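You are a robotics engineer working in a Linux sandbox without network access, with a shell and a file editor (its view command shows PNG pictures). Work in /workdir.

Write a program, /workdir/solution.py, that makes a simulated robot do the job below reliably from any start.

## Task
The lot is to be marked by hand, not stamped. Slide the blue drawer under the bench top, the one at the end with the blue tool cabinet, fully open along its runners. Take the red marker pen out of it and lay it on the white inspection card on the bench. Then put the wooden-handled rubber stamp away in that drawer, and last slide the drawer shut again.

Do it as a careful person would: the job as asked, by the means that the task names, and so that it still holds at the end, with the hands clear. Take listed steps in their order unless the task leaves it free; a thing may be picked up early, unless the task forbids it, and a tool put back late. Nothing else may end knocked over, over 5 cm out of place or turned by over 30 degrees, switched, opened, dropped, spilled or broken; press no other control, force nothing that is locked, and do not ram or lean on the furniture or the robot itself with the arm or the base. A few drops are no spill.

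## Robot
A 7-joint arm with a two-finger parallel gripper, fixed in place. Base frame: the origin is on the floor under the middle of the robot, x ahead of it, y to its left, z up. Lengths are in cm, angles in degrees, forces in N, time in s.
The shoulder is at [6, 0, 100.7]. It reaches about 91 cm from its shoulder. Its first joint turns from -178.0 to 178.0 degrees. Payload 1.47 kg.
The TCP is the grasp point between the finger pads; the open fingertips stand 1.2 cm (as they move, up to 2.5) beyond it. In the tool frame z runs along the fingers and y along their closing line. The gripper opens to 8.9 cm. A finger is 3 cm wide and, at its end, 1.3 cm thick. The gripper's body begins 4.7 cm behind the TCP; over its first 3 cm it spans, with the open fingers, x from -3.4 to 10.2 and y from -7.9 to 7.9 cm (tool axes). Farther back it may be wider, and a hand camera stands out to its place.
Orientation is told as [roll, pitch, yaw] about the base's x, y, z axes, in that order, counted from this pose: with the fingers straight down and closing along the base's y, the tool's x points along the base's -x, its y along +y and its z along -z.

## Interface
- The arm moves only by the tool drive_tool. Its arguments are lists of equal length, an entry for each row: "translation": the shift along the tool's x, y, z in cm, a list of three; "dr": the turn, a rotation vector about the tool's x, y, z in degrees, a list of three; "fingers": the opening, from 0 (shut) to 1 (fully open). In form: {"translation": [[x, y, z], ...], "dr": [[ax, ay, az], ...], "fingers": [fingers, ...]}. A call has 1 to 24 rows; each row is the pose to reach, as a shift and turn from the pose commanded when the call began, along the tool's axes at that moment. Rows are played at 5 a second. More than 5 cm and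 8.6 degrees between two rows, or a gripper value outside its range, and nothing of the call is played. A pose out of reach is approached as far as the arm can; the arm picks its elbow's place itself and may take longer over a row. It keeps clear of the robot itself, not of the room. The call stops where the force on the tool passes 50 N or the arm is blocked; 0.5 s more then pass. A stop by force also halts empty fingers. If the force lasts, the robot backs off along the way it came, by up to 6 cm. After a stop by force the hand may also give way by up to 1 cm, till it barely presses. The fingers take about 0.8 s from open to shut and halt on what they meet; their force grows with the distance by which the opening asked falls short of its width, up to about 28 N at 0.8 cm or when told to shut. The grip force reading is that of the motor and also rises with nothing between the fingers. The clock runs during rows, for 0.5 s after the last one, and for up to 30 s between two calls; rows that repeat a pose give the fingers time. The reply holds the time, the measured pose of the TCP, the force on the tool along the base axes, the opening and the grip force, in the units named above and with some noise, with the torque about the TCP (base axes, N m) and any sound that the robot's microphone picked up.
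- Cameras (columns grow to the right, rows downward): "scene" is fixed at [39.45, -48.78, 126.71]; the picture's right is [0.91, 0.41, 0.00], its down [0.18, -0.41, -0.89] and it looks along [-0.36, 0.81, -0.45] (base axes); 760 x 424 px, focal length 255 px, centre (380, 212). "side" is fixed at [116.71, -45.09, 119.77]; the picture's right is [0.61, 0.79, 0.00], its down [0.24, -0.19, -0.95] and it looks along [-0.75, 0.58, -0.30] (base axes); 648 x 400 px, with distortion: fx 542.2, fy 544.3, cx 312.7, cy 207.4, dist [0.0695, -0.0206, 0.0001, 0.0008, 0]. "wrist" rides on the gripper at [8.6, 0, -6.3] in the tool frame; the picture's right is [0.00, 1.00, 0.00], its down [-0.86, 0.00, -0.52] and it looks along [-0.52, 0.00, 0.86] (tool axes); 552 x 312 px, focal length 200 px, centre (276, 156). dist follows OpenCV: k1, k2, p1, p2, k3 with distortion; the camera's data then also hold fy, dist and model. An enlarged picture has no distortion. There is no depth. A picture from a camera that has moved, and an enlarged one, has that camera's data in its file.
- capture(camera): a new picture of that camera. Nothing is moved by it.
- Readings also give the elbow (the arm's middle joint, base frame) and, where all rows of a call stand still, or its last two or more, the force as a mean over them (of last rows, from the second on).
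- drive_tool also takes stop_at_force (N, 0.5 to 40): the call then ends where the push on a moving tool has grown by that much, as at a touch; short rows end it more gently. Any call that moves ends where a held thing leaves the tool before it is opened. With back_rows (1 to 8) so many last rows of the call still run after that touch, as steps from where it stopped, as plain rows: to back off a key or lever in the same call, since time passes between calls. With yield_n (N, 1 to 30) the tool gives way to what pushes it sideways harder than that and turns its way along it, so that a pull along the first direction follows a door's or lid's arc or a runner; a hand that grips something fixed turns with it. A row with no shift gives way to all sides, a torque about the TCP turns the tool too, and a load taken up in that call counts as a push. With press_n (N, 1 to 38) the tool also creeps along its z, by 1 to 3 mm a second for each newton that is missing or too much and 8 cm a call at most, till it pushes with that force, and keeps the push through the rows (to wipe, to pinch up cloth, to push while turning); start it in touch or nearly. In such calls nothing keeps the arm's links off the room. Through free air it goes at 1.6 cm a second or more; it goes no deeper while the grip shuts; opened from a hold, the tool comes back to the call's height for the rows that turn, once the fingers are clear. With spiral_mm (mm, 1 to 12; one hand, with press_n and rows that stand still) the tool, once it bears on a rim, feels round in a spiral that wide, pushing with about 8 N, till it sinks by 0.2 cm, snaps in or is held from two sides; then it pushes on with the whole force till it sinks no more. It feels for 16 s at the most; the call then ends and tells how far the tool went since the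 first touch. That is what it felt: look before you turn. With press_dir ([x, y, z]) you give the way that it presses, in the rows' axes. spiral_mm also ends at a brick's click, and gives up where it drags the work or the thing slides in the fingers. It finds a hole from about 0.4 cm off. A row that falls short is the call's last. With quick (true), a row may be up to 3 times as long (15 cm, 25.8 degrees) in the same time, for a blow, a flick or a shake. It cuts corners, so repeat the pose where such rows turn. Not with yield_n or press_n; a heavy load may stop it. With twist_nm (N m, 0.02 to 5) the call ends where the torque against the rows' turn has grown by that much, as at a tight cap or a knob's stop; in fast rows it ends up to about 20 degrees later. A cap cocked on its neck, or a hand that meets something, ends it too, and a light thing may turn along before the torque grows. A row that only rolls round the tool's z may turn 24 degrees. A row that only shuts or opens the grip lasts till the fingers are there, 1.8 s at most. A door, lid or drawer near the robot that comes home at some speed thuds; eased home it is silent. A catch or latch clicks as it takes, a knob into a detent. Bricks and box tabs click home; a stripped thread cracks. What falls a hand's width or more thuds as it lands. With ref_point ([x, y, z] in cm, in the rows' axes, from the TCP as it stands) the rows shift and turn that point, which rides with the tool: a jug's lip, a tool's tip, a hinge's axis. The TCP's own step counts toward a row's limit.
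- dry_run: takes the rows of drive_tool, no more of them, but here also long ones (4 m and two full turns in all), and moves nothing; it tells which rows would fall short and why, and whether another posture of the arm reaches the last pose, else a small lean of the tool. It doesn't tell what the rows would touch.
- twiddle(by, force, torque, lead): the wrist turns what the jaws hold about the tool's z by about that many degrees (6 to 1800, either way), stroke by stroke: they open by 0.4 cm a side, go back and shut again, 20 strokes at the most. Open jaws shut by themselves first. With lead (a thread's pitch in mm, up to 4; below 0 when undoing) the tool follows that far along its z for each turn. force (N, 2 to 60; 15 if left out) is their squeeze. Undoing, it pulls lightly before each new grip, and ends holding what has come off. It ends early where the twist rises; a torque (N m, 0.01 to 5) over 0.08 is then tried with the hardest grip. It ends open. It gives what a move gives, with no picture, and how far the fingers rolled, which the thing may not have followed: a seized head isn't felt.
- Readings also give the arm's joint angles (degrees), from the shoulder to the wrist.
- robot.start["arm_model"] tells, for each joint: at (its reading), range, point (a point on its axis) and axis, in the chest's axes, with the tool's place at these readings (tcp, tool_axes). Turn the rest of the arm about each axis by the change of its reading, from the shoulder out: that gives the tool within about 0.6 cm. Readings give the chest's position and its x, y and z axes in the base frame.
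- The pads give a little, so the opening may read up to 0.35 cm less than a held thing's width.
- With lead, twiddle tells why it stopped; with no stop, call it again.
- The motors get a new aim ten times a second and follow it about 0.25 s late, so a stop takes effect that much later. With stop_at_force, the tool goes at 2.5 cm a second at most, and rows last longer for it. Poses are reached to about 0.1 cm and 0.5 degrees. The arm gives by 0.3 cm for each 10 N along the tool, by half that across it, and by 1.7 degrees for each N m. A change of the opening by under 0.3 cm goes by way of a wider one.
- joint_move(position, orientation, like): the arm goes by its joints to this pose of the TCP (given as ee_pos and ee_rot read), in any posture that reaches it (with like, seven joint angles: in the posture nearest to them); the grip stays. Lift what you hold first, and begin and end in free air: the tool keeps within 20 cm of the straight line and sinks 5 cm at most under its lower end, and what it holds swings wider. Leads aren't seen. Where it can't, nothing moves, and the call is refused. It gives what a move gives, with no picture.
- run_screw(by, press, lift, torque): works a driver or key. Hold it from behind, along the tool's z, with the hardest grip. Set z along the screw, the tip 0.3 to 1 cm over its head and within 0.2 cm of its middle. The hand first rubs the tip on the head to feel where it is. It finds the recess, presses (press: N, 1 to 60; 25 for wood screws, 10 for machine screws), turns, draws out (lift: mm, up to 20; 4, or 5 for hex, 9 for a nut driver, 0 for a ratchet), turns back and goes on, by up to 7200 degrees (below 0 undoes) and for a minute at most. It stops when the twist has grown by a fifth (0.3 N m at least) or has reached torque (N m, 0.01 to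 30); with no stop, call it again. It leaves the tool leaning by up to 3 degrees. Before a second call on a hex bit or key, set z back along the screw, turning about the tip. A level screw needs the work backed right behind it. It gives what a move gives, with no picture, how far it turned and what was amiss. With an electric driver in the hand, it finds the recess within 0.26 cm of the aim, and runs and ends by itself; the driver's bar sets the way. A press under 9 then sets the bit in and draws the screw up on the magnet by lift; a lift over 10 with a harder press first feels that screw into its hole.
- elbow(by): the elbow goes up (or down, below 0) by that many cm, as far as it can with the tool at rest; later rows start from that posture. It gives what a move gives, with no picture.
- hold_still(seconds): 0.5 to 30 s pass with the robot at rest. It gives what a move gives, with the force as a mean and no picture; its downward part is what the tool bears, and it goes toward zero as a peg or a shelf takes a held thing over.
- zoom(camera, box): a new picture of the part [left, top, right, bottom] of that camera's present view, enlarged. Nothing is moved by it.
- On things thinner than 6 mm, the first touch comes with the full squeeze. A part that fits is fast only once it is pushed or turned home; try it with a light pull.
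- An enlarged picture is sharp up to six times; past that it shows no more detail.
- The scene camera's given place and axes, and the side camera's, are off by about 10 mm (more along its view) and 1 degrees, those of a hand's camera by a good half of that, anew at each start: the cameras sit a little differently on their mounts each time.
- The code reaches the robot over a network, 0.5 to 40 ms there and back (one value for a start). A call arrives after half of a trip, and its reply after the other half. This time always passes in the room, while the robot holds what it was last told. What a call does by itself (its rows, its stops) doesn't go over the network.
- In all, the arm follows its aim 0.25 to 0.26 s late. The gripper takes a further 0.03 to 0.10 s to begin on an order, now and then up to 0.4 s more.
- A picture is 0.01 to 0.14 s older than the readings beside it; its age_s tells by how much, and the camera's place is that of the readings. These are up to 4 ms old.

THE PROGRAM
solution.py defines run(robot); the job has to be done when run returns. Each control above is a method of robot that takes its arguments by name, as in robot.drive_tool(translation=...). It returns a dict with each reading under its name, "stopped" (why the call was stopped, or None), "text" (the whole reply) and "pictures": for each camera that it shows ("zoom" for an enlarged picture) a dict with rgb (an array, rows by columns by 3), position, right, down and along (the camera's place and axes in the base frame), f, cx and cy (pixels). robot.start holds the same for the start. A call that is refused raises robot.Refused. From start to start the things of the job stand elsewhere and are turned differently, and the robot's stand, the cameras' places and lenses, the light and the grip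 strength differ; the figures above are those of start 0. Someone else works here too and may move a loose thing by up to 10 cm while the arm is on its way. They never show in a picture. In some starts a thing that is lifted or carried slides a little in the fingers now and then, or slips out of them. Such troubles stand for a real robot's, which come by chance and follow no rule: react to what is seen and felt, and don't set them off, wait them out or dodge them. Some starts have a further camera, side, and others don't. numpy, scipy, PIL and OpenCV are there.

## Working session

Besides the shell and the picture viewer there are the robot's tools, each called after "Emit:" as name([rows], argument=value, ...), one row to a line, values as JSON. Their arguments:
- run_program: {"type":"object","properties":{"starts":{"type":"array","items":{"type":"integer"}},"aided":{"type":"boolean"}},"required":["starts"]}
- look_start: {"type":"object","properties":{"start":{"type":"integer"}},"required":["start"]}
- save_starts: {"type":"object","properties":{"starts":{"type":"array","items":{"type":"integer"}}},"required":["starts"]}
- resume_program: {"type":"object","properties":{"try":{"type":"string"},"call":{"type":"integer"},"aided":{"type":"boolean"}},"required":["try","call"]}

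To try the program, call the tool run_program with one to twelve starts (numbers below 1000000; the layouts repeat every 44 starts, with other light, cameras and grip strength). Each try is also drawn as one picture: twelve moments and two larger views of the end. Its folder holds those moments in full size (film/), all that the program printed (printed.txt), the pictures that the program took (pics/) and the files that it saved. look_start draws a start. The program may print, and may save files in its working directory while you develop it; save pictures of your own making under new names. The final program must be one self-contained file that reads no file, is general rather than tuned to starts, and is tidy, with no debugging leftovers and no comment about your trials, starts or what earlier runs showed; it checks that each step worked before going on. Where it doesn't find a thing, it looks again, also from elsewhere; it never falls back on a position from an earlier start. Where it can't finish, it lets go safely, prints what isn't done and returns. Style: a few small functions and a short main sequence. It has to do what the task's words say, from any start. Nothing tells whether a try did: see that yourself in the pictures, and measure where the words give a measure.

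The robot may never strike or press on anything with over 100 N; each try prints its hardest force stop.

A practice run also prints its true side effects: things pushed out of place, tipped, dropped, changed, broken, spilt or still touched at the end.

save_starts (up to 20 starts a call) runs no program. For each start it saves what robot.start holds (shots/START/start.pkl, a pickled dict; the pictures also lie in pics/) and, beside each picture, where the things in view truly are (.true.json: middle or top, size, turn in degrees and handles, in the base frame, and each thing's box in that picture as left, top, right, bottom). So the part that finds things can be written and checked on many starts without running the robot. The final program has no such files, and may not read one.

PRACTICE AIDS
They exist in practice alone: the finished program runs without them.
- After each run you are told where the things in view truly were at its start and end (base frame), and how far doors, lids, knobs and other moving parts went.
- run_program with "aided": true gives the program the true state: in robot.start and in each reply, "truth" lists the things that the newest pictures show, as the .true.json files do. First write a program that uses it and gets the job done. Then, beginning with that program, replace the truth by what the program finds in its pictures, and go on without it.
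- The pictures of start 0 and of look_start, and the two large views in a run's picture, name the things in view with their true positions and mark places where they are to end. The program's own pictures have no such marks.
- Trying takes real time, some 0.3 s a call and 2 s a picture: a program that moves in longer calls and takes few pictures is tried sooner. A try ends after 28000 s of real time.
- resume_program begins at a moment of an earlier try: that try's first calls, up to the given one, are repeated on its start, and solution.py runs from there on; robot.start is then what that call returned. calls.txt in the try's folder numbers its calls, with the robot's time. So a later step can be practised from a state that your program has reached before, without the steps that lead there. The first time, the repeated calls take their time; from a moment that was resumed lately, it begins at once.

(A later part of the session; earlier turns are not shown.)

Emit:
run_program(starts=[200,201,202,203,204,205,206,207,208,209,210,211])

```text
start 200: the program ran to its end; ended at 169 s after 95 calls; force stops 0; side effects: none; picture: runs/035_start200/film.png
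truly, at the start (base frame, cm): right bench drawer middle [87.3, 13.8, 72.6], slid to 0.0 (shut 0.0, open 38.0); inspection card middle [92.4, -9.0, 85.1], turned -153.0 degrees; rubber stamp middle [76.0, 28.5, 88.9], turned -30.0 degrees
truly, at the end (base frame, cm): right bench drawer middle [87.3, 13.8, 72.6], slid to 0.02 (shut 0.0, open 38.0); marker pen middle [92.5, -9.0, 86.1], turned 179.0 degrees; inspection card middle [92.4, -9.0, 85.1], turned -153.0 degrees; rubber stamp middle [89.5, 14.1, 73.3], turned -37.0 degrees
truly, parts that move: right bench drawer slides from 0 (shut) to 380 (open) mm: 0 at the start, 0 to 380 on the way, 0.2 at the end
The job is done.

start 201: the program ran to its end; ended at 207 s after 112 calls; force stops 0; side effects: none; picture: runs/035_start201/film.png
truly, at the start (base frame, cm): right bench drawer middle [57.0, 56.5, 72.6], slid to 0.0 (shut 0.0, open 38.0); inspection card middle [45.5, 43.8, 85.1], turned -50.0 degrees; rubber stamp middle [27.8, 45.5, 88.9], turned -2.0 degrees
truly, at the end (base frame, cm): right bench drawer middle [57.0, 56.5, 72.6], slid to 0.0 (shut 0.0, open 38.0); marker pen middle [45.5, 43.4, 86.1], turned -48.0 degrees; inspection card middle [45.5, 43.8, 85.1], turned -50.0 degrees; rubber stamp middle [45.7, 51.0, 73.3], turned 0.0 degrees; pen middle [45.0, 58.2, 69.9], turned -8.0 degrees
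truly, parts that move: right bench drawer slides from 0 (shut) to 380 (open) mm: 0 at the start, 0 to 380 on the way, 0 at the end
The job is done.

start 202: the program ran to its end; ended at 216 s after 116 calls; force stops 0; side effects: none; picture: runs/035_start202/film.png
truly, at the start (base frame, cm): right bench drawer middle [87.3, -7.4, 72.6], slid to 0.0 (shut 0.0, open 38.0); inspection card middle [85.2, 9.4, 85.1], turned 78.0 degrees; rubber stamp middle [61.7, 12.3, 88.9], turned -81.0 degrees
truly, at the end (base frame, cm): right bench drawer middle [87.3, -7.4, 72.6], slid to 0.0 (shut 0.0, open 38.0); marker pen middle [84.9, 9.7, 86.2], turned -144.0 degrees; inspection card middle [85.2, 9.5, 85.1], turned 78.0 degrees; rubber stamp middle [84.1, -5.2, 73.3], turned -78.0 degrees; pen middle [75.0, -2.7, 69.9], turned -53.0 degrees; masking tape middle [92.6, -19.1, 70.6], turned -45.0 degrees
truly, parts that move: right bench drawer slides from 0 (shut) to 380 (open) mm: 0 at the start, 0 to 380 on the way, 0 at the end; parts scale tare button slides from 0 (shut) to 2 (open) mm: -0 at the start, -0 to -0 on the way, -0 at the end
The job is done.

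start 203: the program ran to its end; ended at 217 s after 113 calls; force stops 0; side effects: none; picture: runs/035_start203/film.png
truly, at the start (base frame, cm): right bench drawer middle [87.3, -0.4, 72.6], slid to 0.0 (shut 0.0, open 38.0); inspection card middle [84.5, 0.4, 85.1], turned -162.0 degrees; rubber stamp middle [90.2, 26.3, 88.9], turned -75.0 degrees; parts scale tare button middle [55.1, 54.4, 86.9], slid to -0.0 (shut 0.0, open 0.2)
truly, at the end (base frame, cm): right bench drawer middle [87.3, -0.4, 72.6], slid to 0.0 (shut 0.0, open 38.0); inspection card middle [84.6, 0.4, 85.1], turned -162.0 degrees; rubber stamp middle [89.3, 0.1, 73.3], turned -38.0 degrees; masking tape middle [92.6, -12.0, 70.6], turned -45.0 degrees; pen middle [79.1, 4.4, 69.9], turned -53.0 degrees
truly, parts that move: right bench drawer slides from 0 (shut) to 380 (open) mm: 0 at the start, 0 to 380 on the way, 0 at the end; parts scale tare button slides from 0 (shut) to 2 (open) mm: -0 at the start, -0 to -0 on the way, -0 at the end
The job is done.

start 204: the program ran to its end; ended at 213 s after 112 calls; force stops 0; side effects: none; picture: runs/035_start204/film.png
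truly, at the start (base frame, cm): right bench drawer middle [66.5, -57.0, 72.6], slid to 0.0 (shut 0.0, open 38.0); inspection card middle [55.3, -44.2, 85.1], turned 106.0 degrees; rubber stamp middle [71.0, -41.4, 88.9], turned 153.0 degrees
truly, at the end (base frame, cm): right bench drawer middle [66.5, -57.0, 72.6], slid to 0.0 (shut 0.0, open 38.0); marker pen middle [55.3, -44.6, 86.1], turned -72.0 degrees; inspection card middle [55.3, -44.2, 85.1], turned 106.0 degrees; rubber stamp middle [65.8, -55.8, 73.3], turned 154.0 degrees; pen middle [60.5, -45.0, 69.9], turned -98.0 degrees; masking tape middle [62.0, -69.0, 70.6], turned -90.0 degrees
truly, parts that move: right bench drawer slides from 0 (shut) to 380 (open) mm: 0 at the start, 0 to 380 on the way, 0 at the end; parts scale tare button slides from 0 (shut) to 2 (open) mm: -0 at the start, -0 to -0 on the way, -0 at the end
The job is done.

start 205: the program ran to its end; ended at 217 s after 128 calls; force stops 0; side effects: none; picture: runs/035_start205/film.png
truly, at the start (base frame, cm): right bench drawer middle [91.5, 8.0, 72.6], slid to 0.0 (shut 0.0, open 38.0); inspection card middle [78.6, -10.5, 85.1], turned 11.0 degrees; rubber stamp middle [90.4, 18.8, 88.9], turned -98.0 degrees
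truly, at the end (base frame, cm): right bench drawer middle [91.5, 8.0, 72.6], slid to 0.0 (shut 0.0, open 38.0); marker pen middle [79.1, -10.9, 86.1], turned 11.0 degrees; inspection card middle [78.6, -10.5, 85.1], turned 11.0 degrees; rubber stamp middle [90.7, 6.7, 73.3], turned -32.0 degrees; masking tape middle [87.0, -4.0, 70.6], turned -90.0 degrees
truly, parts that move: right bench drawer slides from 0 (shut) to 380 (open) mm: 0 at the start, 0 to 380 on the way, 0 at the end
The job is done.

start 206: the program ran to its end; ended at 178 s after 93 calls; force stops 0; side effects: none; picture: runs/035_start206/film.png
truly, at the start (base frame, cm): right bench drawer middle [52.0, 61.5, 72.6], slid to 0.0 (shut 0.0, open 38.0); inspection card middle [57.8, 59.8, 85.1], turned 126.0 degrees; rubber stamp middle [40.6, 49.0, 88.9], turned 5.0 degrees
truly, at the end (base frame, cm): right bench drawer middle [52.0, 61.5, 72.6], slid to 0.0 (shut 0.0, open 38.0); marker pen middle [58.2, 59.8, 86.1], turned 66.0 degrees; inspection card middle [57.8, 59.8, 85.1], turned 126.0 degrees; rubber stamp middle [50.4, 58.3, 73.3], turned 10.0 degrees; masking tape middle [64.0, 57.0, 70.6], turned 0.0 degrees
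truly, parts that move: right bench drawer slides from 0 (shut) to 380 (open) mm: 0 at the start, 0 to 380 on the way, 0 at the end
The job is done.

start 207: the program ran to its end; ended at 176 s after 90 calls; force stops 0; side effects: none; picture: runs/035_start207/film.png
truly, at the start (base frame, cm): right bench drawer middle [80.3, -0.4, 72.6], slid to 0.0 (shut 0.0, open 38.0); inspection card middle [76.9, -0.6, 85.1], turned 111.0 degrees; rubber stamp middle [84.6, 24.2, 88.9], turned 6.0 degrees
truly, at the end (base frame, cm): right bench drawer middle [80.3, -0.4, 72.6], slid to 0.0 (shut 0.0, open 38.0); marker pen middle [76.9, -0.2, 86.1], turned 126.0 degrees; inspection card middle [76.9, -0.6, 85.1], turned 111.0 degrees; rubber stamp middle [78.8, 0.5, 73.3], turned -6.0 degrees; masking tape middle [85.6, -12.0, 70.6], turned -45.0 degrees
truly, parts that move: right bench drawer slides from 0 (shut) to 380 (open) mm: 0 at the start, 0 to 380 on the way, 0 at the end
The job is done.

start 208: the program ran to its end; ended at 193 s after 110 calls; force stops 0; side effects: none; picture: runs/035_start208/film.png
truly, at the start (base frame, cm): right bench drawer middle [0.4, 80.3, 72.6], slid to 0.0 (shut 0.0, open 38.0); inspection card middle [13.0, 75.9, 85.1], turned 41.0 degrees; rubber stamp middle [-17.2, 50.3, 88.9], turned 128.0 degrees
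truly, at the end (base frame, cm): right bench drawer middle [0.4, 80.3, 72.6], slid to -0.0 (shut 0.0, open 38.0); marker pen middle [13.2, 75.9, 86.1], turned 57.0 degrees; inspection card middle [13.0, 76.0, 85.1], turned 41.0 degrees; rubber stamp middle [1.7, 77.2, 73.3], turned 129.0 degrees; pen middle [-8.3, 72.0, 69.9], turned 37.0 degrees
truly, parts that move: right bench drawer slides from 0 (shut) to 380 (open) mm: 0 at the start, 0 to 380 on the way, -0 at the end; parts scale tare button slides from 0 (shut) to 2 (open) mm: -0 at the start, -0 to -0 on the way, -0 at the end
The job is done.

start 209: the program ran to its end; ended at 210 s after 113 calls; force stops 0; side effects: none; picture: runs/035_start209/film.png
truly, at the start (base frame, cm): right bench drawer middle [76.5, 43.0, 72.6], slid to 0.0 (shut 0.0, open 38.0); inspection card middle [66.4, 21.6, 85.1], turned -167.0 degrees; rubber stamp middle [68.2, 58.7, 88.9], turned 60.0 degrees
truly, at the end (base frame, cm): right bench drawer middle [76.5, 43.0, 72.6], slid to 0.0 (shut 0.0, open 38.0); marker pen middle [66.5, 21.6, 86.1], turned 13.0 degrees; inspection card middle [66.4, 21.6, 85.1], turned -167.0 degrees; rubber stamp middle [77.9, 41.6, 73.3], turned 100.0 degrees; masking tape middle [72.0, 31.0, 70.6], turned -90.0 degrees; pen middle [77.7, 55.0, 69.9], turned -98.0 degrees
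truly, parts that move: right bench drawer slides from 0 (shut) to 380 (open) mm: 0 at the start, 0 to 380 on the way, 0 at the end
The job is done.

start 210: the program ran to its end; ended at 402 s after 230 calls; force stops 0; side effects: none; picture: runs/035_start210/film.png
truly, at the start (base frame, cm): right bench drawer middle [57.0, 56.5, 72.6], slid to 0.0 (shut 0.0, open 38.0); inspection card middle [80.1, 42.5, 85.1], turned -22.0 degrees; rubber stamp middle [16.4, 58.6, 88.9], turned 154.0 degrees
truly, at the end (base frame, cm): right bench drawer middle [57.0, 56.5, 72.6], slid to 0.0 (shut 0.0, open 38.0); marker pen middle [80.1, 42.7, 86.2], turned -156.0 degrees; inspection card middle [80.1, 42.5, 85.1], turned -22.0 degrees; rubber stamp middle [43.4, 58.1, 71.1], turned -177.0 degrees
truly, parts that move: right bench drawer slides from 0 (shut) to 380 (open) mm: 0 at the start, 0 to 380 on the way, 0 at the end; parts scale tare button slides from 0 (shut) to 2 (open) mm: -0 at the start, -0 to -0 on the way, -0 at the end
The job is done.

start 211: the program ran to its end; ended at 192 s after 100 calls; force stops 0; side effects: none; picture: runs/035_start211/film.png
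truly, at the start (base frame, cm): right bench drawer middle [66.5, -57.0, 72.6], slid to 0.0 (shut 0.0, open 38.0); inspection card middle [54.9, -62.6, 85.1], turned -120.0 degrees; rubber stamp middle [72.3, -53.9, 88.9], turned 116.0 degrees
truly, at the end (base frame, cm): right bench drawer middle [66.5, -57.0, 72.6], slid to 0.0 (shut 0.0, open 38.0); marker pen middle [54.8, -62.7, 86.1], turned -76.0 degrees; inspection card middle [55.0, -62.7, 85.1], turned -121.0 degrees; rubber stamp middle [68.5, -58.0, 73.3], turned 61.0 degrees; masking tape middle [62.0, -69.0, 70.6], turned -90.0 degrees; pen middle [64.0, -53.1, 69.9], turned -98.0 degrees
truly, parts that move: right bench drawer slides from 0 (shut) to 380 (open) mm: 0 at the start, 0 to 380 on the way, 0 at the end; parts scale tare button slides from 0 (shut) to 2 (open) mm: -0 at the start, -0 to -0 on the way, -0 at the end
The job is done.
```

View /workdir/runs/035_start203/film.png

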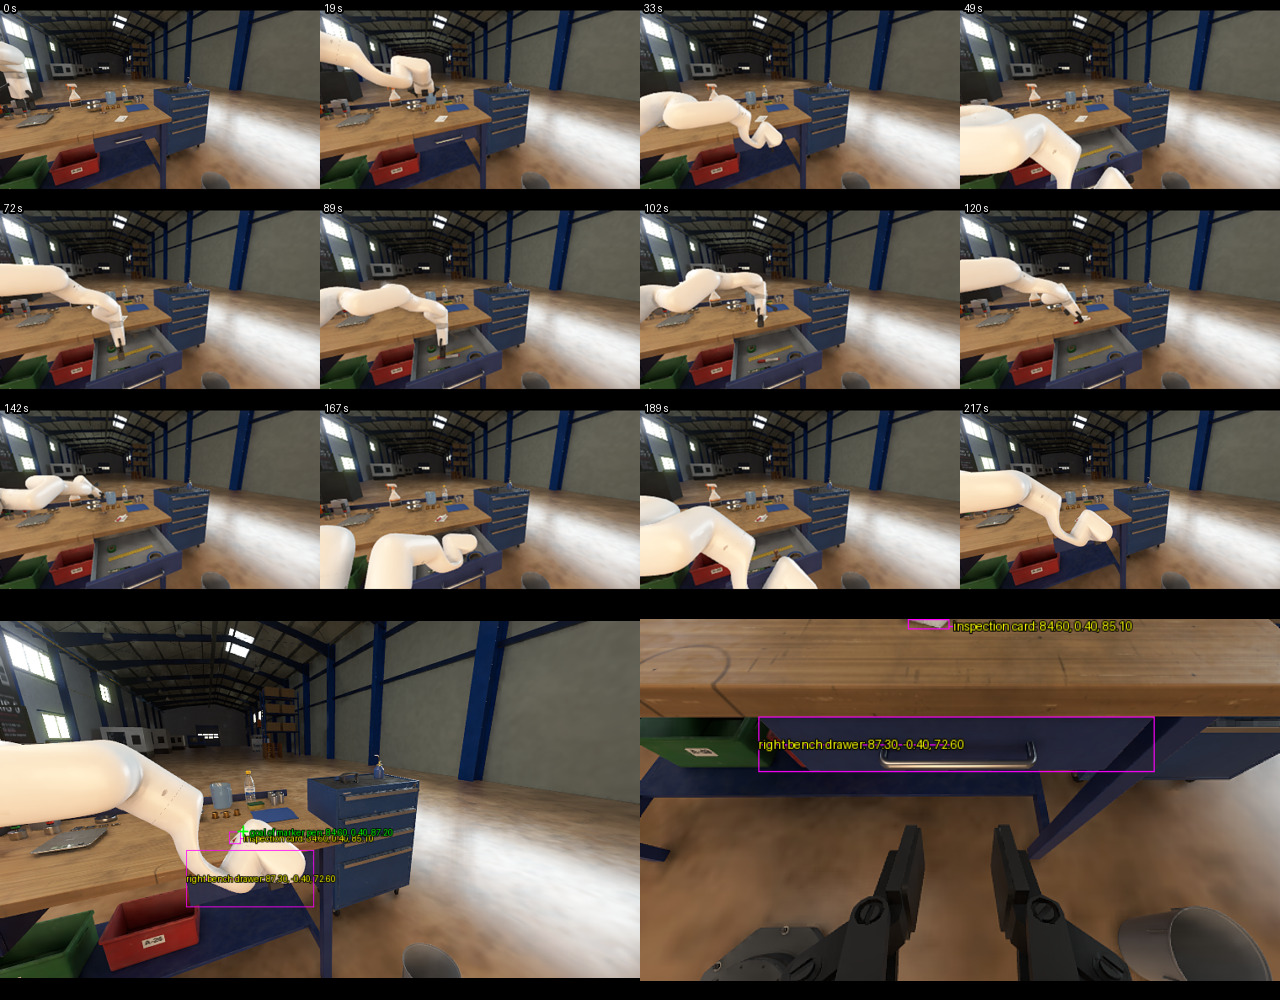

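View /workdir/runs/035_start210/film.png

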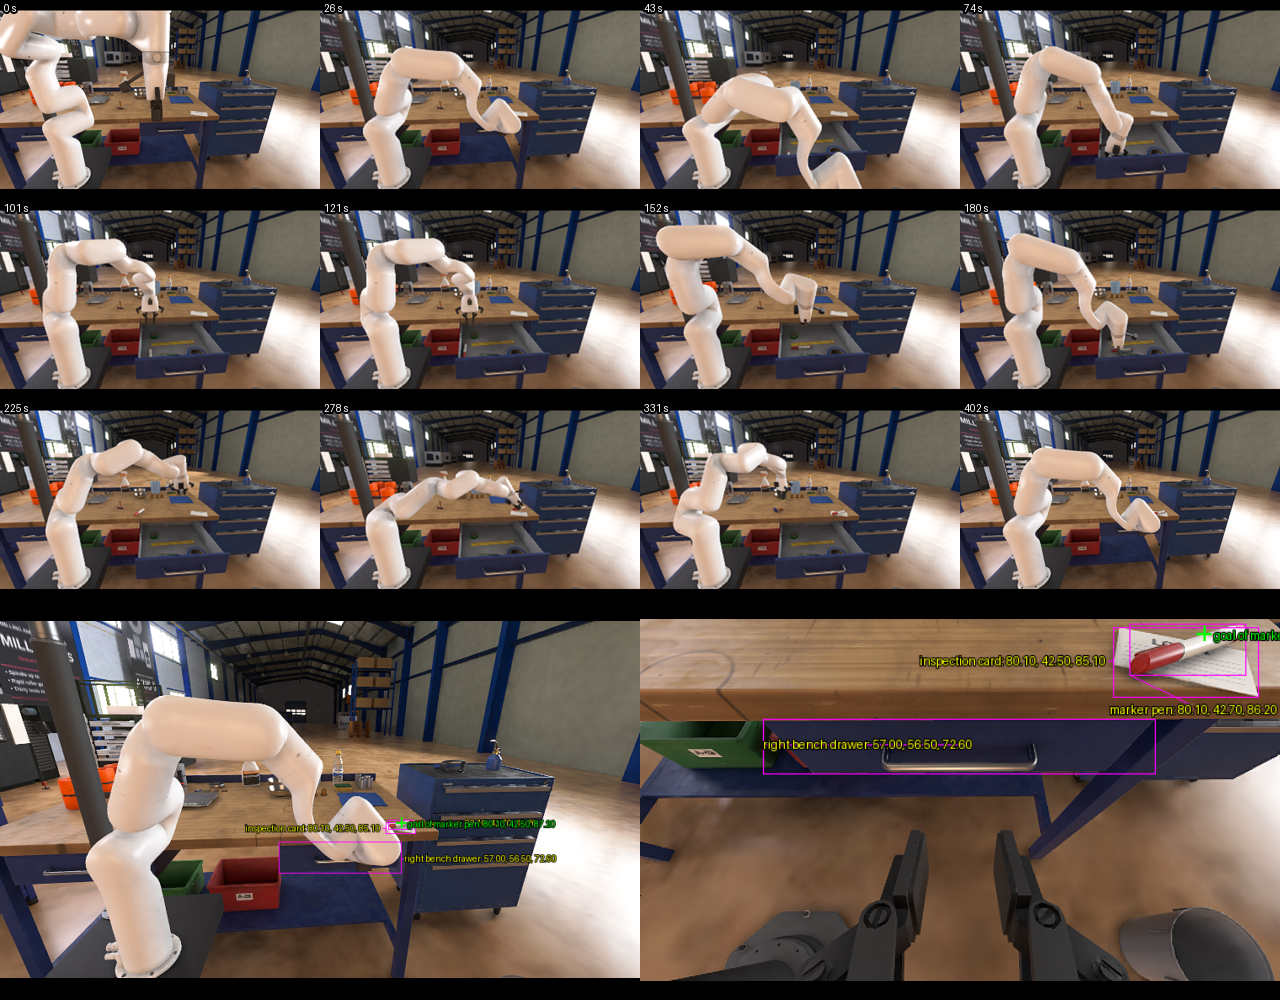

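```bash
cd /workdir && ls runs/035_start203 runs/035_start203/pics runs/035_start203/film | head -100; head -30 runs/035_start210/calls.txt | cut -c1-220
```

```text
runs/035_start203:
calls.txt
film
film.png
pics
printed.txt
solution.py

runs/035_start203/film:
00_0s.png
01_19s.png
02_33s.png
03_49s.png
04_72s.png
05_89s.png
06_102s.png
07_120s.png
08_142s.png
09_167s.png
10_189s.png
11_217s.png

runs/035_start203/pics:
000_scene.json
000_scene.png
000_side.json
000_side.png
000_wrist.json
000_wrist.png
001_wrist.json
001_wrist.png
006_wrist.json
006_wrist.png
009_wrist.json
009_wrist.png
011_wrist.json
011_wrist.png
012_wrist.json
012_wrist.png
013_zoom.json
013_zoom.png
015_zoom.json
015_zoom.png
017_wrist.json
017_wrist.png
034_wrist.json
034_wrist.png
037_wrist.json
037_wrist.png
038_zoom.json
038_zoom.png
043_wrist.json
043_wrist.png
056_wrist.json
056_wrist.png
064_wrist.json
064_wrist.png
070_wrist.json
070_wrist.png
082_wrist.json
082_wrist.png
090_wrist.json
090_wrist.png
091_wrist.json
091_wrist.png
092_wrist.json
092_wrist.png
095_wrist.json
095_wrist.png
096_zoom.json
096_zoom.png
101_wrist.json
101_wrist.png
102_zoom.json
102_zoom.png
111_wrist.json
111_wrist.png
118_wrist.json
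118_wrist.png
119_zoom.json
119_zoom.png
120_wrist.json
120_wrist.png
123_wrist.json
123_wrist.png
124_wrist.json
124_wrist.png
142_wrist.json
142_wrist.png
1 0.1 s capture
2 2.6 s joint_move
3 4.4 s joint_move
4 4.4 s capture
5 6.3 s joint_move
6 7.7 s joint_move
7 9.0 s joint_move
8 9.0 s capture
9 13.0 s joint_move
10 15.6 s joint_move
11 15.6 s capture
12 17.5 s joint_move
13 17.5 s capture
14 19.3 s capture
15 19.6 s zoom
16 20.6 s zoom
17 23.7 s joint_move
18 23.7 s capture
19 26.3 s drive_tool
20 28.9 s joint_move
21 32.1 s drive_tool
22 33.5 s drive_tool
23 37.6 s drive_tool
24 42.9 s drive_tool
25 48.2 s drive_tool
26 51.6 s drive_tool
27 53.0 s drive_tool
28 54.1 s drive_tool
29 54.1 s capture
30 56.0 s joint_move
```

```bash
cd /workdir && mkdir -p v && python3 - <<'E'
from PIL import Image
import glob
a=Image.open('runs/035_start203/pics/124_wrist.png'); b=Image.open('runs/035_start203/film/10_189s.png'); c=Image.open('runs/035_start203/film/11_217s.png')
print(a.size,b.size)
W=Image.new('RGB',(1320,560))
W.paste(a,(0,0)); W.paste(Image.open('runs/035_start203/pics/123_wrist.png'),(0,250))
w,h=b.size
box=(int(w*.28),int(h*.5),int(w*.48),int(h*.72))
W.paste(b.crop(box).resize((380,240),Image.LANCZOS),(560,0)); W.paste(c.crop(box).resize((380,240),Image.LANCZOS),(940,0))
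W.save('v/a.png')
E
sed -n 30,240p runs/035_start210/calls.txt | awk '{printf "%s:%s:%s ", $1,$2,substr($4,1,5)}'; echo; ls runs/035_start210/pics | grep png | tr '\n' ' '; cat runs/035_start210/printed.txt
```

```text
(552, 312) (640, 400)
30:56.0:joint 31:57.8:joint 32:57.8:captu 33:58.1:zoom 34:64.9:drive 35:66.2:joint 36:67.6:drive 37:67.6:captu 38:68.6:drive 39:73.6:drive 40:74.8:drive 41:75.9:drive 42:77.0:drive 43:79.7:drive 44:80.4:drive 45:81.1:drive 46:81.1:captu 47:85.1:drive 48:86.2:drive 49:87.5:drive 50:89.0:drive 51:89.0:captu 52:95.7:drive 53:101.0:joint 54:102.3:drive 55:102.3:captu 56:103.4:drive 57:108.4:drive 58:109.9:drive 59:111.2:drive 60:113.0:drive 61:114.3:drive 62:114.3:captu 63:114.6:zoom 64:121.2:drive 65:126.3:joint 66:127.7:drive 67:127.7:captu 68:128.7:drive 69:133.4:drive 70:134.5:drive 71:136.0:drive 72:137.2:drive 73:139.4:drive 74:141.6:drive 75:143.7:drive 76:143.7:captu 77:146.0:drive 78:148.3:drive 79:149.4:drive 80:150.9:drive 81:152.4:drive 82:152.4:captu 83:158.4:drive 84:159.6:joint 85:160.9:drive 86:160.9:captu 87:161.8:drive 88:166.8:drive 89:167.9:drive 90:169.1:drive 91:170.2:drive 92:172.2:drive 93:172.9:drive 94:172.9:captu 95:175.1:drive 96:177.3:drive 97:178.5:drive 98:180.0:drive 99:181.7:drive 100:181.7:captu 101:187.7:drive 102:189.5:joint 103:190.8:drive 104:190.8:captu 105:191.8:drive 106:196.8:drive 107:197.9:drive 108:201.2:drive 109:203.1:drive 110:204.6:drive 111:204.6:captu 112:207.3:drive 113:209.4:drive 114:210.5:drive 115:212.1:drive 116:212.8:drive 117:212.8:captu 118:213.1:captu 119:215.7:joint 120:217.4:joint 121:217.4:captu 122:217.7:zoom 123:222.9:drive 124:224.6:joint 125:225.9:joint 126:227.3:joint 127:228.0:drive 128:228.0:captu 129:229.1:drive 130:234.0:drive 131:235.4:drive 132:237.8:drive 133:240.1:drive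 134:242.2:drive 135:243.7:drive 136:244.4:drive 137:244.4:captu 138:247.2:joint 139:247.2:captu 140:247.5:zoom 141:247.8:captu 142:250.4:joint 143:252.6:joint 144:252.7:captu 145:253.0:zoom 146:258.8:drive 147:260.7:joint 148:262.3:joint 149:263.0:drive 150:263.0:captu 151:264.2:drive 152:269.2:drive 153:270.5:drive 154:272.4:drive 155:274.1:drive 156:275.9:drive 157:275.9:captu 158:278.1:drive 159:278.9:drive 160:281.1:drive 161:282.2:drive 162:283.9:drive 163:284.6:drive 164:284.6:captu 165:284.8:captu 166:285.2:captu 167:288.6:joint 168:290.0:joint 169:290.0:captu 170:290.7:zoom 171:296.8:drive 172:298.4:joint 173:299.7:joint 174:300.5:drive 175:300.5:captu 176:301.1:zoom 177:302.4:drive 178:307.1:drive 179:308.5:drive 180:310.7:drive 181:313.8:drive 182:315.3:drive 183:316.6:drive 184:317.3:drive 185:317.3:captu 186:318.1:zoom 187:320.5:joint 188:321.8:joint 189:321.8:captu 190:322.6:zoom 191:328.0:drive 192:329.5:joint 193:330.7:joint 194:331.4:drive 195:331.5:captu 196:331.9:zoom 197:333.1:drive 198:338.2:drive 199:339.5:drive 200:341.8:drive 201:343.6:drive 202:345.7:drive 203:345.7:captu 204:349.0:drive 205:351.2:drive 206:352.3:drive 207:353.8:drive 208:355.4:drive 209:355.4:captu 210:356.1:zoom 211:356.9:captu 212:359.2:joint 213:360.8:joint 214:360.8:captu 215:361.1:zoom 216:361.4:captu 217:361.7:zoom 218:364.0:drive 219:369.6:joint 220:370.7:joint 221:374.0:drive 222:375.3:drive 223:379.4:drive 224:384.7:drive 225:390.1:drive 226:393.0:drive 227:394.4:drive 228:395.4:drive 229:402.1:joint 230:402.1:captu 
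000_scene.png 000_side.png 000_wrist.png 001_wrist.png 004_wrist.png 009_wrist.png 013_wrist.png 015_wrist.png 016_wrist.png 018_zoom.png 019_zoom.png 021_wrist.png 038_wrist.png 041_wrist.png 042_zoom.png 047_wrist.png 058_wrist.png 064_wrist.png 070_wrist.png 079_wrist.png 080_zoom.png 086_wrist.png 097_wrist.png 104_wrist.png 109_wrist.png 118_wrist.png 125_wrist.png 130_wrist.png 138_wrist.png 145_wrist.png 146_wrist.png 149_wrist.png 150_zoom.png 157_wrist.png 167_wrist.png 169_wrist.png 170_zoom.png 171_wrist.png 175_wrist.png 176_zoom.png 181_wrist.png 189_wrist.png 197_wrist.png 198_wrist.png 199_wrist.png 202_wrist.png 203_zoom.png 209_wrist.png 210_zoom.png 220_wrist.png 221_zoom.png 224_wrist.png 225_zoom.png 231_wrist.png 232_zoom.png 239_wrist.png 246_wrist.png 247_zoom.png 248_wrist.png 251_wrist.png 252_zoom.png 253_wrist.png 254_zoom.png 269_wrist.png The job is done.
```

View /workdir/v/a.png

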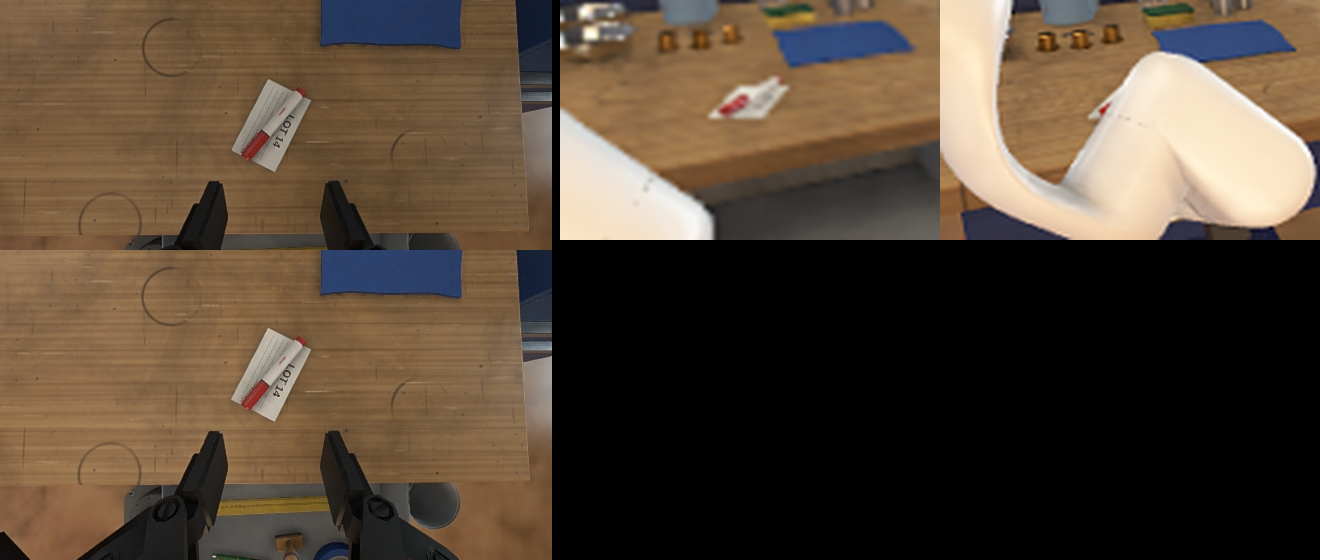

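```bash
cd /workdir && python3 - <<'E'
from PIL import Image, ImageDraw
n=['047','058','064','070','086','097','104','109','118','125','138','145','149','157','167','169','175','181','189','197','209','210','220','221','224','225','239','246','247','251']
import glob
W=Image.new('RGB',(5*330,6*187))
for i,k in enumerate(n):
    f=glob.glob(f'runs/035_start210/pics/{k}_*.png')[0]
    im=Image.open(f).convert('RGB').resize((330,187),Image.LANCZOS); ImageDraw.Draw(im).text((3,3),k,fill='yellow')
    W.paste(im,(i%5*330,i//5*187))
W.save('v/a.png')
E
```

```text
(no output)
```

View /workdir/v/a.png

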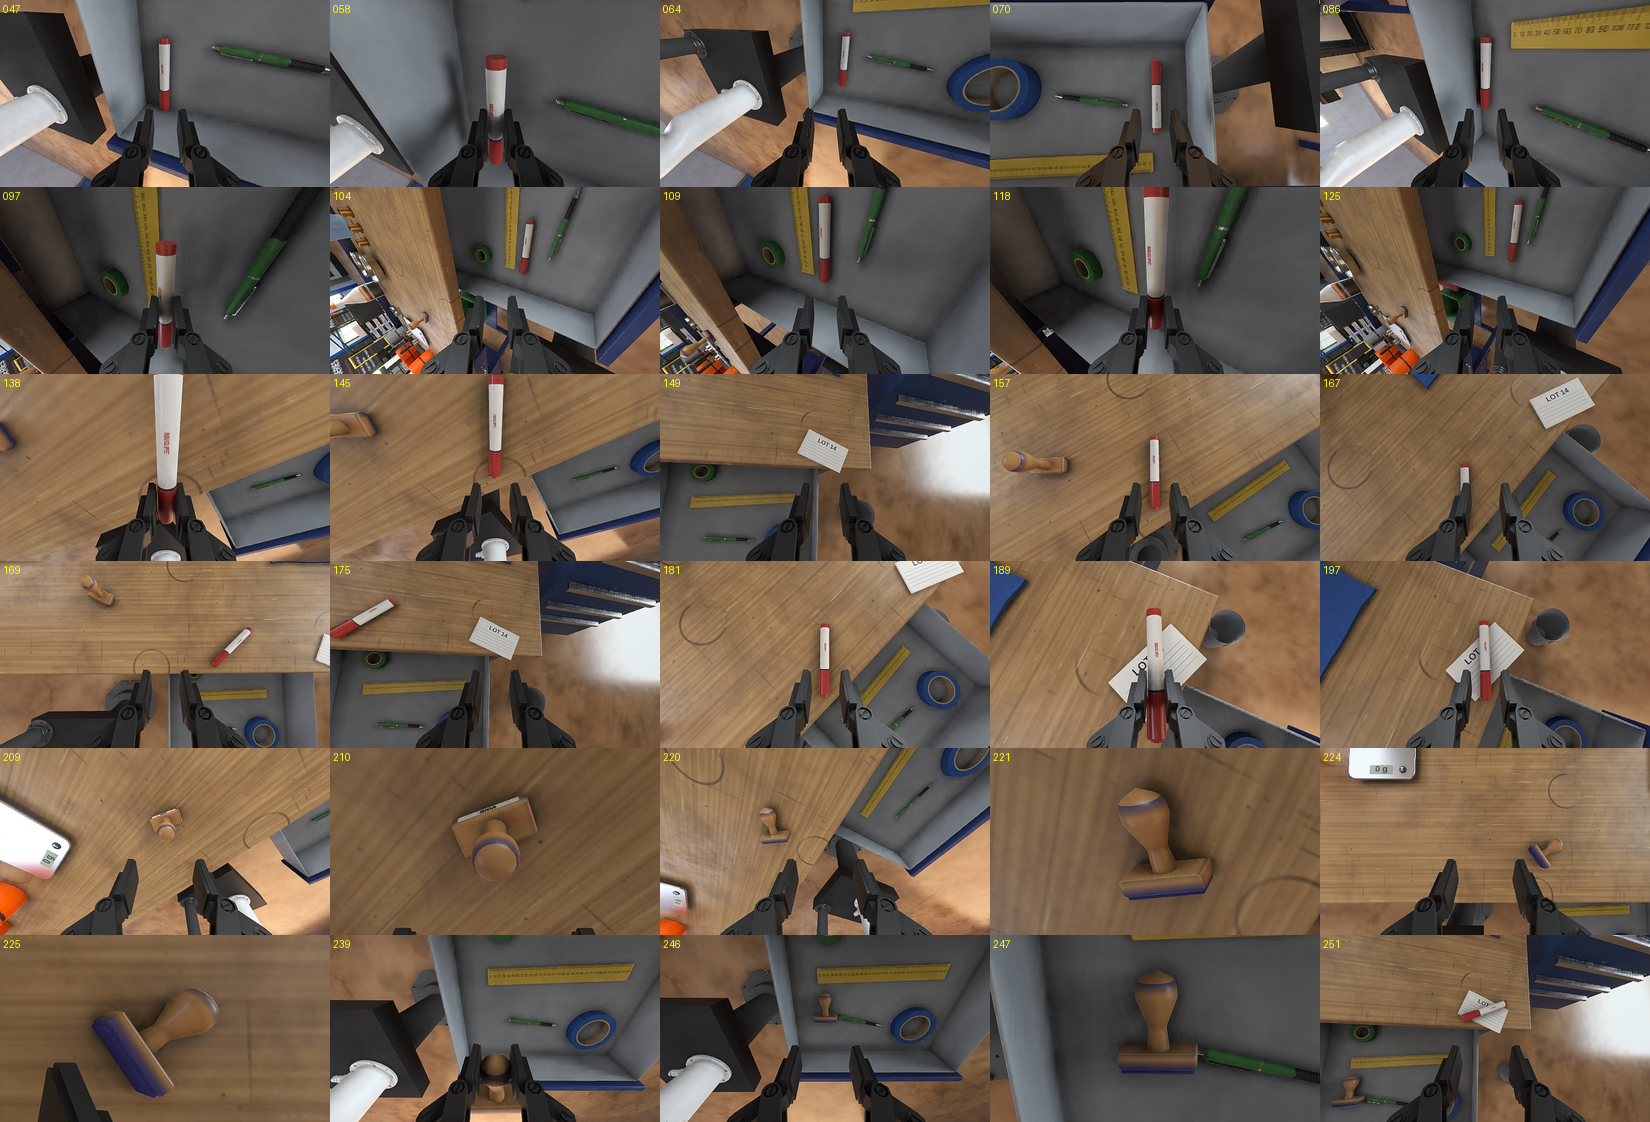

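Emit:
run_program(starts=[212,213,214,215,216,217,218,219,220,221,222,223])

```text
start 212: the program ran to its end; ended at 181 s after 94 calls; force stops 0; side effects: none; picture: runs/036_start212/film.png
truly, at the start (base frame, cm): right bench drawer middle [80.3, 6.7, 72.6], slid to 0.0 (shut 0.0, open 38.0); inspection card middle [84.1, 21.6, 85.1], turned 38.0 degrees; rubber stamp middle [59.8, 38.5, 88.9], turned -74.0 degrees
truly, at the end (base frame, cm): right bench drawer middle [80.3, 6.7, 72.6], slid to -0.0 (shut 0.0, open 38.0); inspection card middle [84.1, 21.6, 85.1], turned 38.0 degrees; rubber stamp middle [70.0, 12.7, 73.3], turned -55.0 degrees
truly, parts that move: right bench drawer slides from 0 (shut) to 380 (open) mm: 0 at the start, 0 to 380 on the way, -0 at the end; parts scale tare button slides from 0 (shut) to 2 (open) mm: -0 at the start, -0 to -0 on the way, -0 at the end
The job is done.

start 213: the program ran to its end; ended at 209 s after 109 calls; force stops 0; side effects: none; picture: runs/036_start213/film.png
truly, at the start (base frame, cm): right bench drawer middle [56.5, -57.0, 72.6], slid to 0.0 (shut 0.0, open 38.0); inspection card middle [51.4, -66.2, 85.1], turned -40.0 degrees; rubber stamp middle [71.4, -39.1, 88.9], turned 167.0 degrees
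truly, at the end (base frame, cm): right bench drawer middle [56.5, -57.0, 72.6], slid to -0.0 (shut 0.0, open 38.0); marker pen middle [51.4, -66.9, 86.1], turned -70.0 degrees; inspection card middle [51.3, -66.2, 85.1], turned -40.0 degrees; rubber stamp middle [50.6, -55.5, 71.0], turned -178.0 degrees; pen middle [57.2, -45.0, 69.9], turned -98.0 degrees
truly, parts that move: right bench drawer slides from 0 (shut) to 380 (open) mm: 0 at the start, 0 to 380 on the way, -0 at the end; parts scale tare button slides from 0 (shut) to 2 (open) mm: -0 at the start, -0 to -0 on the way, -0 at the end
The job is done.

start 214: the program ran to its end; ended at 210 s after 112 calls; force stops 0; side effects: none; picture: runs/036_start214/film.png
truly, at the start (base frame, cm): right bench drawer middle [80.3, -0.3, 72.6], slid to 0.0 (shut 0.0, open 38.0); inspection card middle [83.9, -16.3, 85.1], turned -120.0 degrees; rubber stamp middle [56.6, 18.3, 88.9], turned 126.0 degrees
truly, at the end (base frame, cm): right bench drawer middle [80.3, -0.3, 72.6], slid to -0.0 (shut 0.0, open 38.0); marker pen middle [84.0, -16.3, 86.1], turned -149.0 degrees; inspection card middle [84.0, -16.3, 85.1], turned -120.0 degrees; rubber stamp middle [80.4, 1.7, 73.3], turned 142.0 degrees; masking tape middle [85.6, -12.0, 70.6], turned -45.0 degrees; pen middle [73.2, 3.2, 69.9], turned -53.0 degrees
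truly, parts that move: right bench drawer slides from 0 (shut) to 380 (open) mm: 0 at the start, 0 to 380 on the way, -0 at the end; parts scale tare button slides from 0 (shut) to 2 (open) mm: -0 at the start, -0 to -0 on the way, -0 at the end
The job is done.

start 215: the program ran to its end; ended at 407 s after 256 calls; force stops 0; side effects: none; picture: runs/036_start215/film.png
truly, at the start (base frame, cm): right bench drawer middle [77.0, 56.5, 72.6], slid to 0.0 (shut 0.0, open 38.0); inspection card middle [77.8, 45.6, 85.1], turned 136.0 degrees; rubber stamp middle [48.8, 48.8, 88.9], turned 7.0 degrees
truly, at the end (base frame, cm): right bench drawer middle [77.0, 56.5, 72.6], slid to 0.0 (shut 0.0, open 38.0); marker pen middle [77.5, 46.0, 86.1], turned -149.0 degrees; inspection card middle [77.7, 45.7, 85.1], turned 136.0 degrees; rubber stamp middle [78.2, 58.1, 73.3], turned -35.0 degrees; masking tape middle [89.0, 52.0, 70.6], turned 0.0 degrees; pen middle [71.2, 54.0, 69.9], turned -8.0 degrees
truly, parts that move: right bench drawer slides from 0 (shut) to 380 (open) mm: 0 at the start, 0 to 380 on the way, 0 at the end; parts scale tare button slides from 0 (shut) to 2 (open) mm: -0 at the start, -0 to -0 on the way, -0 at the end
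The job is done.

start 216: the program ran to its end; ended at 179 s after 96 calls; force stops 0; side effects: none; picture: runs/036_start216/film.png
truly, at the start (base frame, cm): right bench drawer middle [56.5, -57.0, 72.6], slid to 0.0 (shut 0.0, open 38.0); inspection card middle [48.6, -64.9, 85.1], turned -4.0 degrees; rubber stamp middle [63.8, -20.5, 88.9], turned -51.0 degrees
truly, at the end (base frame, cm): right bench drawer middle [56.5, -57.0, 72.6], slid to 0.0 (shut 0.0, open 38.0); marker pen middle [48.8, -65.3, 86.1], turned -33.0 degrees; inspection card middle [48.6, -65.0, 85.1], turned -4.0 degrees; rubber stamp middle [53.5, -53.3, 73.3], turned -61.0 degrees
truly, parts that move: right bench drawer slides from 0 (shut) to 380 (open) mm: 0 at the start, 0 to 380 on the way, 0 at the end; parts scale tare button slides from 0 (shut) to 2 (open) mm: -0 at the start, -0 to -0 on the way, -0 at the end
The job is done.

start 217: the program ran to its end; ended at 184 s after 90 calls; force stops 0; side effects: none; picture: runs/036_start217/film.png
truly, at the start (base frame, cm): right bench drawer middle [80.3, 6.7, 72.6], slid to 0.0 (shut 0.0, open 38.0); inspection card middle [85.3, -2.8, 85.1], turned 14.0 degrees; rubber stamp middle [69.4, 26.5, 88.9], turned -172.0 degrees
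truly, at the end (base frame, cm): right bench drawer middle [80.3, 6.7, 72.6], slid to 0.0 (shut 0.0, open 38.0); marker pen middle [85.3, -3.1, 86.1], turned 13.0 degrees; inspection card middle [85.3, -2.8, 85.1], turned 14.0 degrees; rubber stamp middle [78.7, 7.2, 73.3], turned -176.0 degrees; masking tape middle [85.6, -4.9, 70.6], turned -45.0 degrees
truly, parts that move: right bench drawer slides from 0 (shut) to 380 (open) mm: 0 at the start, 0 to 380 on the way, 0 at the end; parts scale tare button slides from 0 (shut) to 2 (open) mm: -0 at the start, -0 to -0 on the way, -0 at the end
The job is done.

start 218: the program ran to its end; ended at 229 s after 124 calls; force stops 0; side effects: none; picture: runs/036_start218/film.png
truly, at the start (base frame, cm): right bench drawer middle [61.5, -52.0, 72.6], slid to 0.0 (shut 0.0, open 38.0); inspection card middle [79.6, -42.6, 85.1], turned -164.0 degrees; rubber stamp middle [50.3, -43.5, 88.9], turned -152.0 degrees
truly, at the end (base frame, cm): right bench drawer middle [61.5, -52.0, 72.6], slid to 0.0 (shut 0.0, open 38.0); marker pen middle [79.6, -43.1, 86.1], turned -29.0 degrees; inspection card middle [79.6, -42.6, 85.1], turned -164.0 degrees; rubber stamp middle [60.7, -51.0, 73.3], turned -165.0 degrees; pen middle [55.4, -40.0, 69.9], turned -98.0 degrees; masking tape middle [57.0, -64.0, 70.6], turned -90.0 degrees
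truly, parts that move: right bench drawer slides from 0 (shut) to 380 (open) mm: 0 at the start, 0 to 380 on the way, 0 at the end; parts scale tare button slides from 0 (shut) to 2 (open) mm: -0 at the start, -0 to -0 on the way, -0 at the end
The job is done.

start 219: the program ran to its end; ended at 186 s after 99 calls; force stops 0; side effects: none; picture: runs/036_start219/film.png
truly, at the start (base frame, cm): right bench drawer middle [62.0, 61.5, 72.6], slid to 0.0 (shut 0.0, open 38.0); inspection card middle [41.2, 64.7, 85.1], turned 1.0 degrees; rubber stamp middle [45.4, 50.0, 88.9], turned 73.0 degrees
truly, at the end (base frame, cm): right bench drawer middle [62.0, 61.5, 72.6], slid to 0.0 (shut 0.0, open 38.0); marker pen middle [41.3, 64.8, 86.1], turned 16.0 degrees; inspection card middle [41.2, 64.7, 85.1], turned 1.0 degrees; rubber stamp middle [60.7, 61.1, 73.3], turned 78.0 degrees; pen middle [50.0, 62.4, 69.9], turned -8.0 degrees
truly, parts that move: right bench drawer slides from 0 (shut) to 380 (open) mm: 0 at the start, 0 to 380 on the way, 0 at the end
The job is done.

start 220: the program ran to its end; ended at 248 s after 141 calls; force stops 0; side effects: none; picture: runs/036_start220/film.png
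truly, at the start (base frame, cm): right bench drawer middle [62.0, 51.5, 72.6], slid to 0.0 (shut 0.0, open 38.0); inspection card middle [41.4, 39.3, 85.1], turned -74.0 degrees; rubber stamp middle [37.0, 48.6, 88.9], turned 1.0 degrees
truly, at the end (base frame, cm): right bench drawer middle [62.0, 51.5, 72.6], slid to 0.0 (shut 0.0, open 38.0); marker pen middle [41.7, 39.5, 86.1], turned -31.0 degrees; inspection card middle [41.4, 39.3, 85.1], turned -74.0 degrees; rubber stamp middle [50.5, 53.3, 73.3], turned 10.0 degrees; pen middle [50.0, 45.9, 69.9], turned -8.0 degrees
truly, parts that move: right bench drawer slides from 0 (shut) to 380 (open) mm: 0 at the start, 0 to 380 on the way, 0 at the end; parts scale tare button slides from 0 (shut) to 2 (open) mm: -0 at the start, -0 to -0 on the way, -0 at the end
The job is done.

start 221: the program ran to its end; ended at 182 s after 94 calls; force stops 0; side effects: none; picture: runs/036_start221/film.png
truly, at the start (base frame, cm): right bench drawer middle [94.4, 6.7, 72.6], slid to 0.0 (shut 0.0, open 38.0); inspection card middle [73.9, 10.5, 85.1], turned 179.0 degrees; rubber stamp middle [79.5, 22.7, 88.9], turned 163.0 degrees
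truly, at the end (base frame, cm): right bench drawer middle [94.4, 6.7, 72.6], slid to 0.0 (shut 0.0, open 38.0); marker pen middle [74.1, 10.6, 86.1], turned -180.0 degrees; inspection card middle [73.9, 10.5, 85.1], turned 179.0 degrees; rubber stamp middle [84.1, 15.8, 73.3], turned -165.0 degrees; pen middle [90.0, 7.6, 69.9], turned -53.0 degrees
truly, parts that move: right bench drawer slides from 0 (shut) to 380 (open) mm: 0 at the start, 0 to 380 on the way, 0 at the end; parts scale tare button slides from 0 (shut) to 2 (open) mm: -0 at the start, -0 to -0 on the way, -0 at the end
The job is done.

start 222: the program ran to its end; ended at 211 s after 114 calls; force stops 0; side effects: none; picture: runs/036_start222/film.png
truly, at the start (base frame, cm): right bench drawer middle [94.4, -7.4, 72.6], slid to 0.0 (shut 0.0, open 38.0); inspection card middle [86.3, -3.3, 85.1], turned -97.0 degrees; rubber stamp middle [84.4, 22.6, 88.9], turned -3.0 degrees
truly, at the end (base frame, cm): right bench drawer middle [94.4, -7.4, 72.6], slid to 0.0 (shut 0.0, open 38.0); marker pen middle [86.5, -3.1, 86.1], turned 25.0 degrees; inspection card middle [86.3, -3.2, 85.1], turned -97.0 degrees; rubber stamp middle [83.9, 2.2, 73.3], turned 19.0 degrees; pen middle [91.1, -7.7, 69.9], turned -53.0 degrees
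truly, parts that move: right bench drawer slides from 0 (shut) to 380 (open) mm: 0 at the start, 0 to 380 on the way, 0 at the end; parts scale tare button slides from 0 (shut) to 2 (open) mm: -0 at the start, -0 to -0 on the way, -0 at the end
The job is done.

start 223: the program ran to its end; ended at 229 s after 116 calls; force stops 0; side effects: none; picture: runs/036_start223/film.png
truly, at the start (base frame, cm): right bench drawer middle [62.0, 51.5, 72.6], slid to 0.0 (shut 0.0, open 38.0); inspection card middle [60.3, 65.5, 85.1], turned 3.0 degrees; rubber stamp middle [46.1, 63.2, 88.9], turned 49.0 degrees
truly, at the end (base frame, cm): right bench drawer middle [62.0, 51.5, 72.6], slid to 0.0 (shut 0.0, open 38.0); marker pen middle [60.3, 65.5, 86.1], turned -119.0 degrees; inspection card middle [60.3, 65.5, 85.1], turned 3.0 degrees; rubber stamp middle [65.5, 53.3, 73.3], turned 63.0 degrees; masking tape middle [74.0, 47.0, 70.6], turned 0.0 degrees; pen middle [56.7, 49.0, 69.9], turned -8.0 degrees
truly, parts that move: right bench drawer slides from 0 (shut) to 380 (open) mm: 0 at the start, 0 to 380 on the way, 0 at the end; parts scale tare button slides from 0 (shut) to 2 (open) mm: -0 at the start, -0 to -0 on the way, -0 at the end
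The job is done.
```

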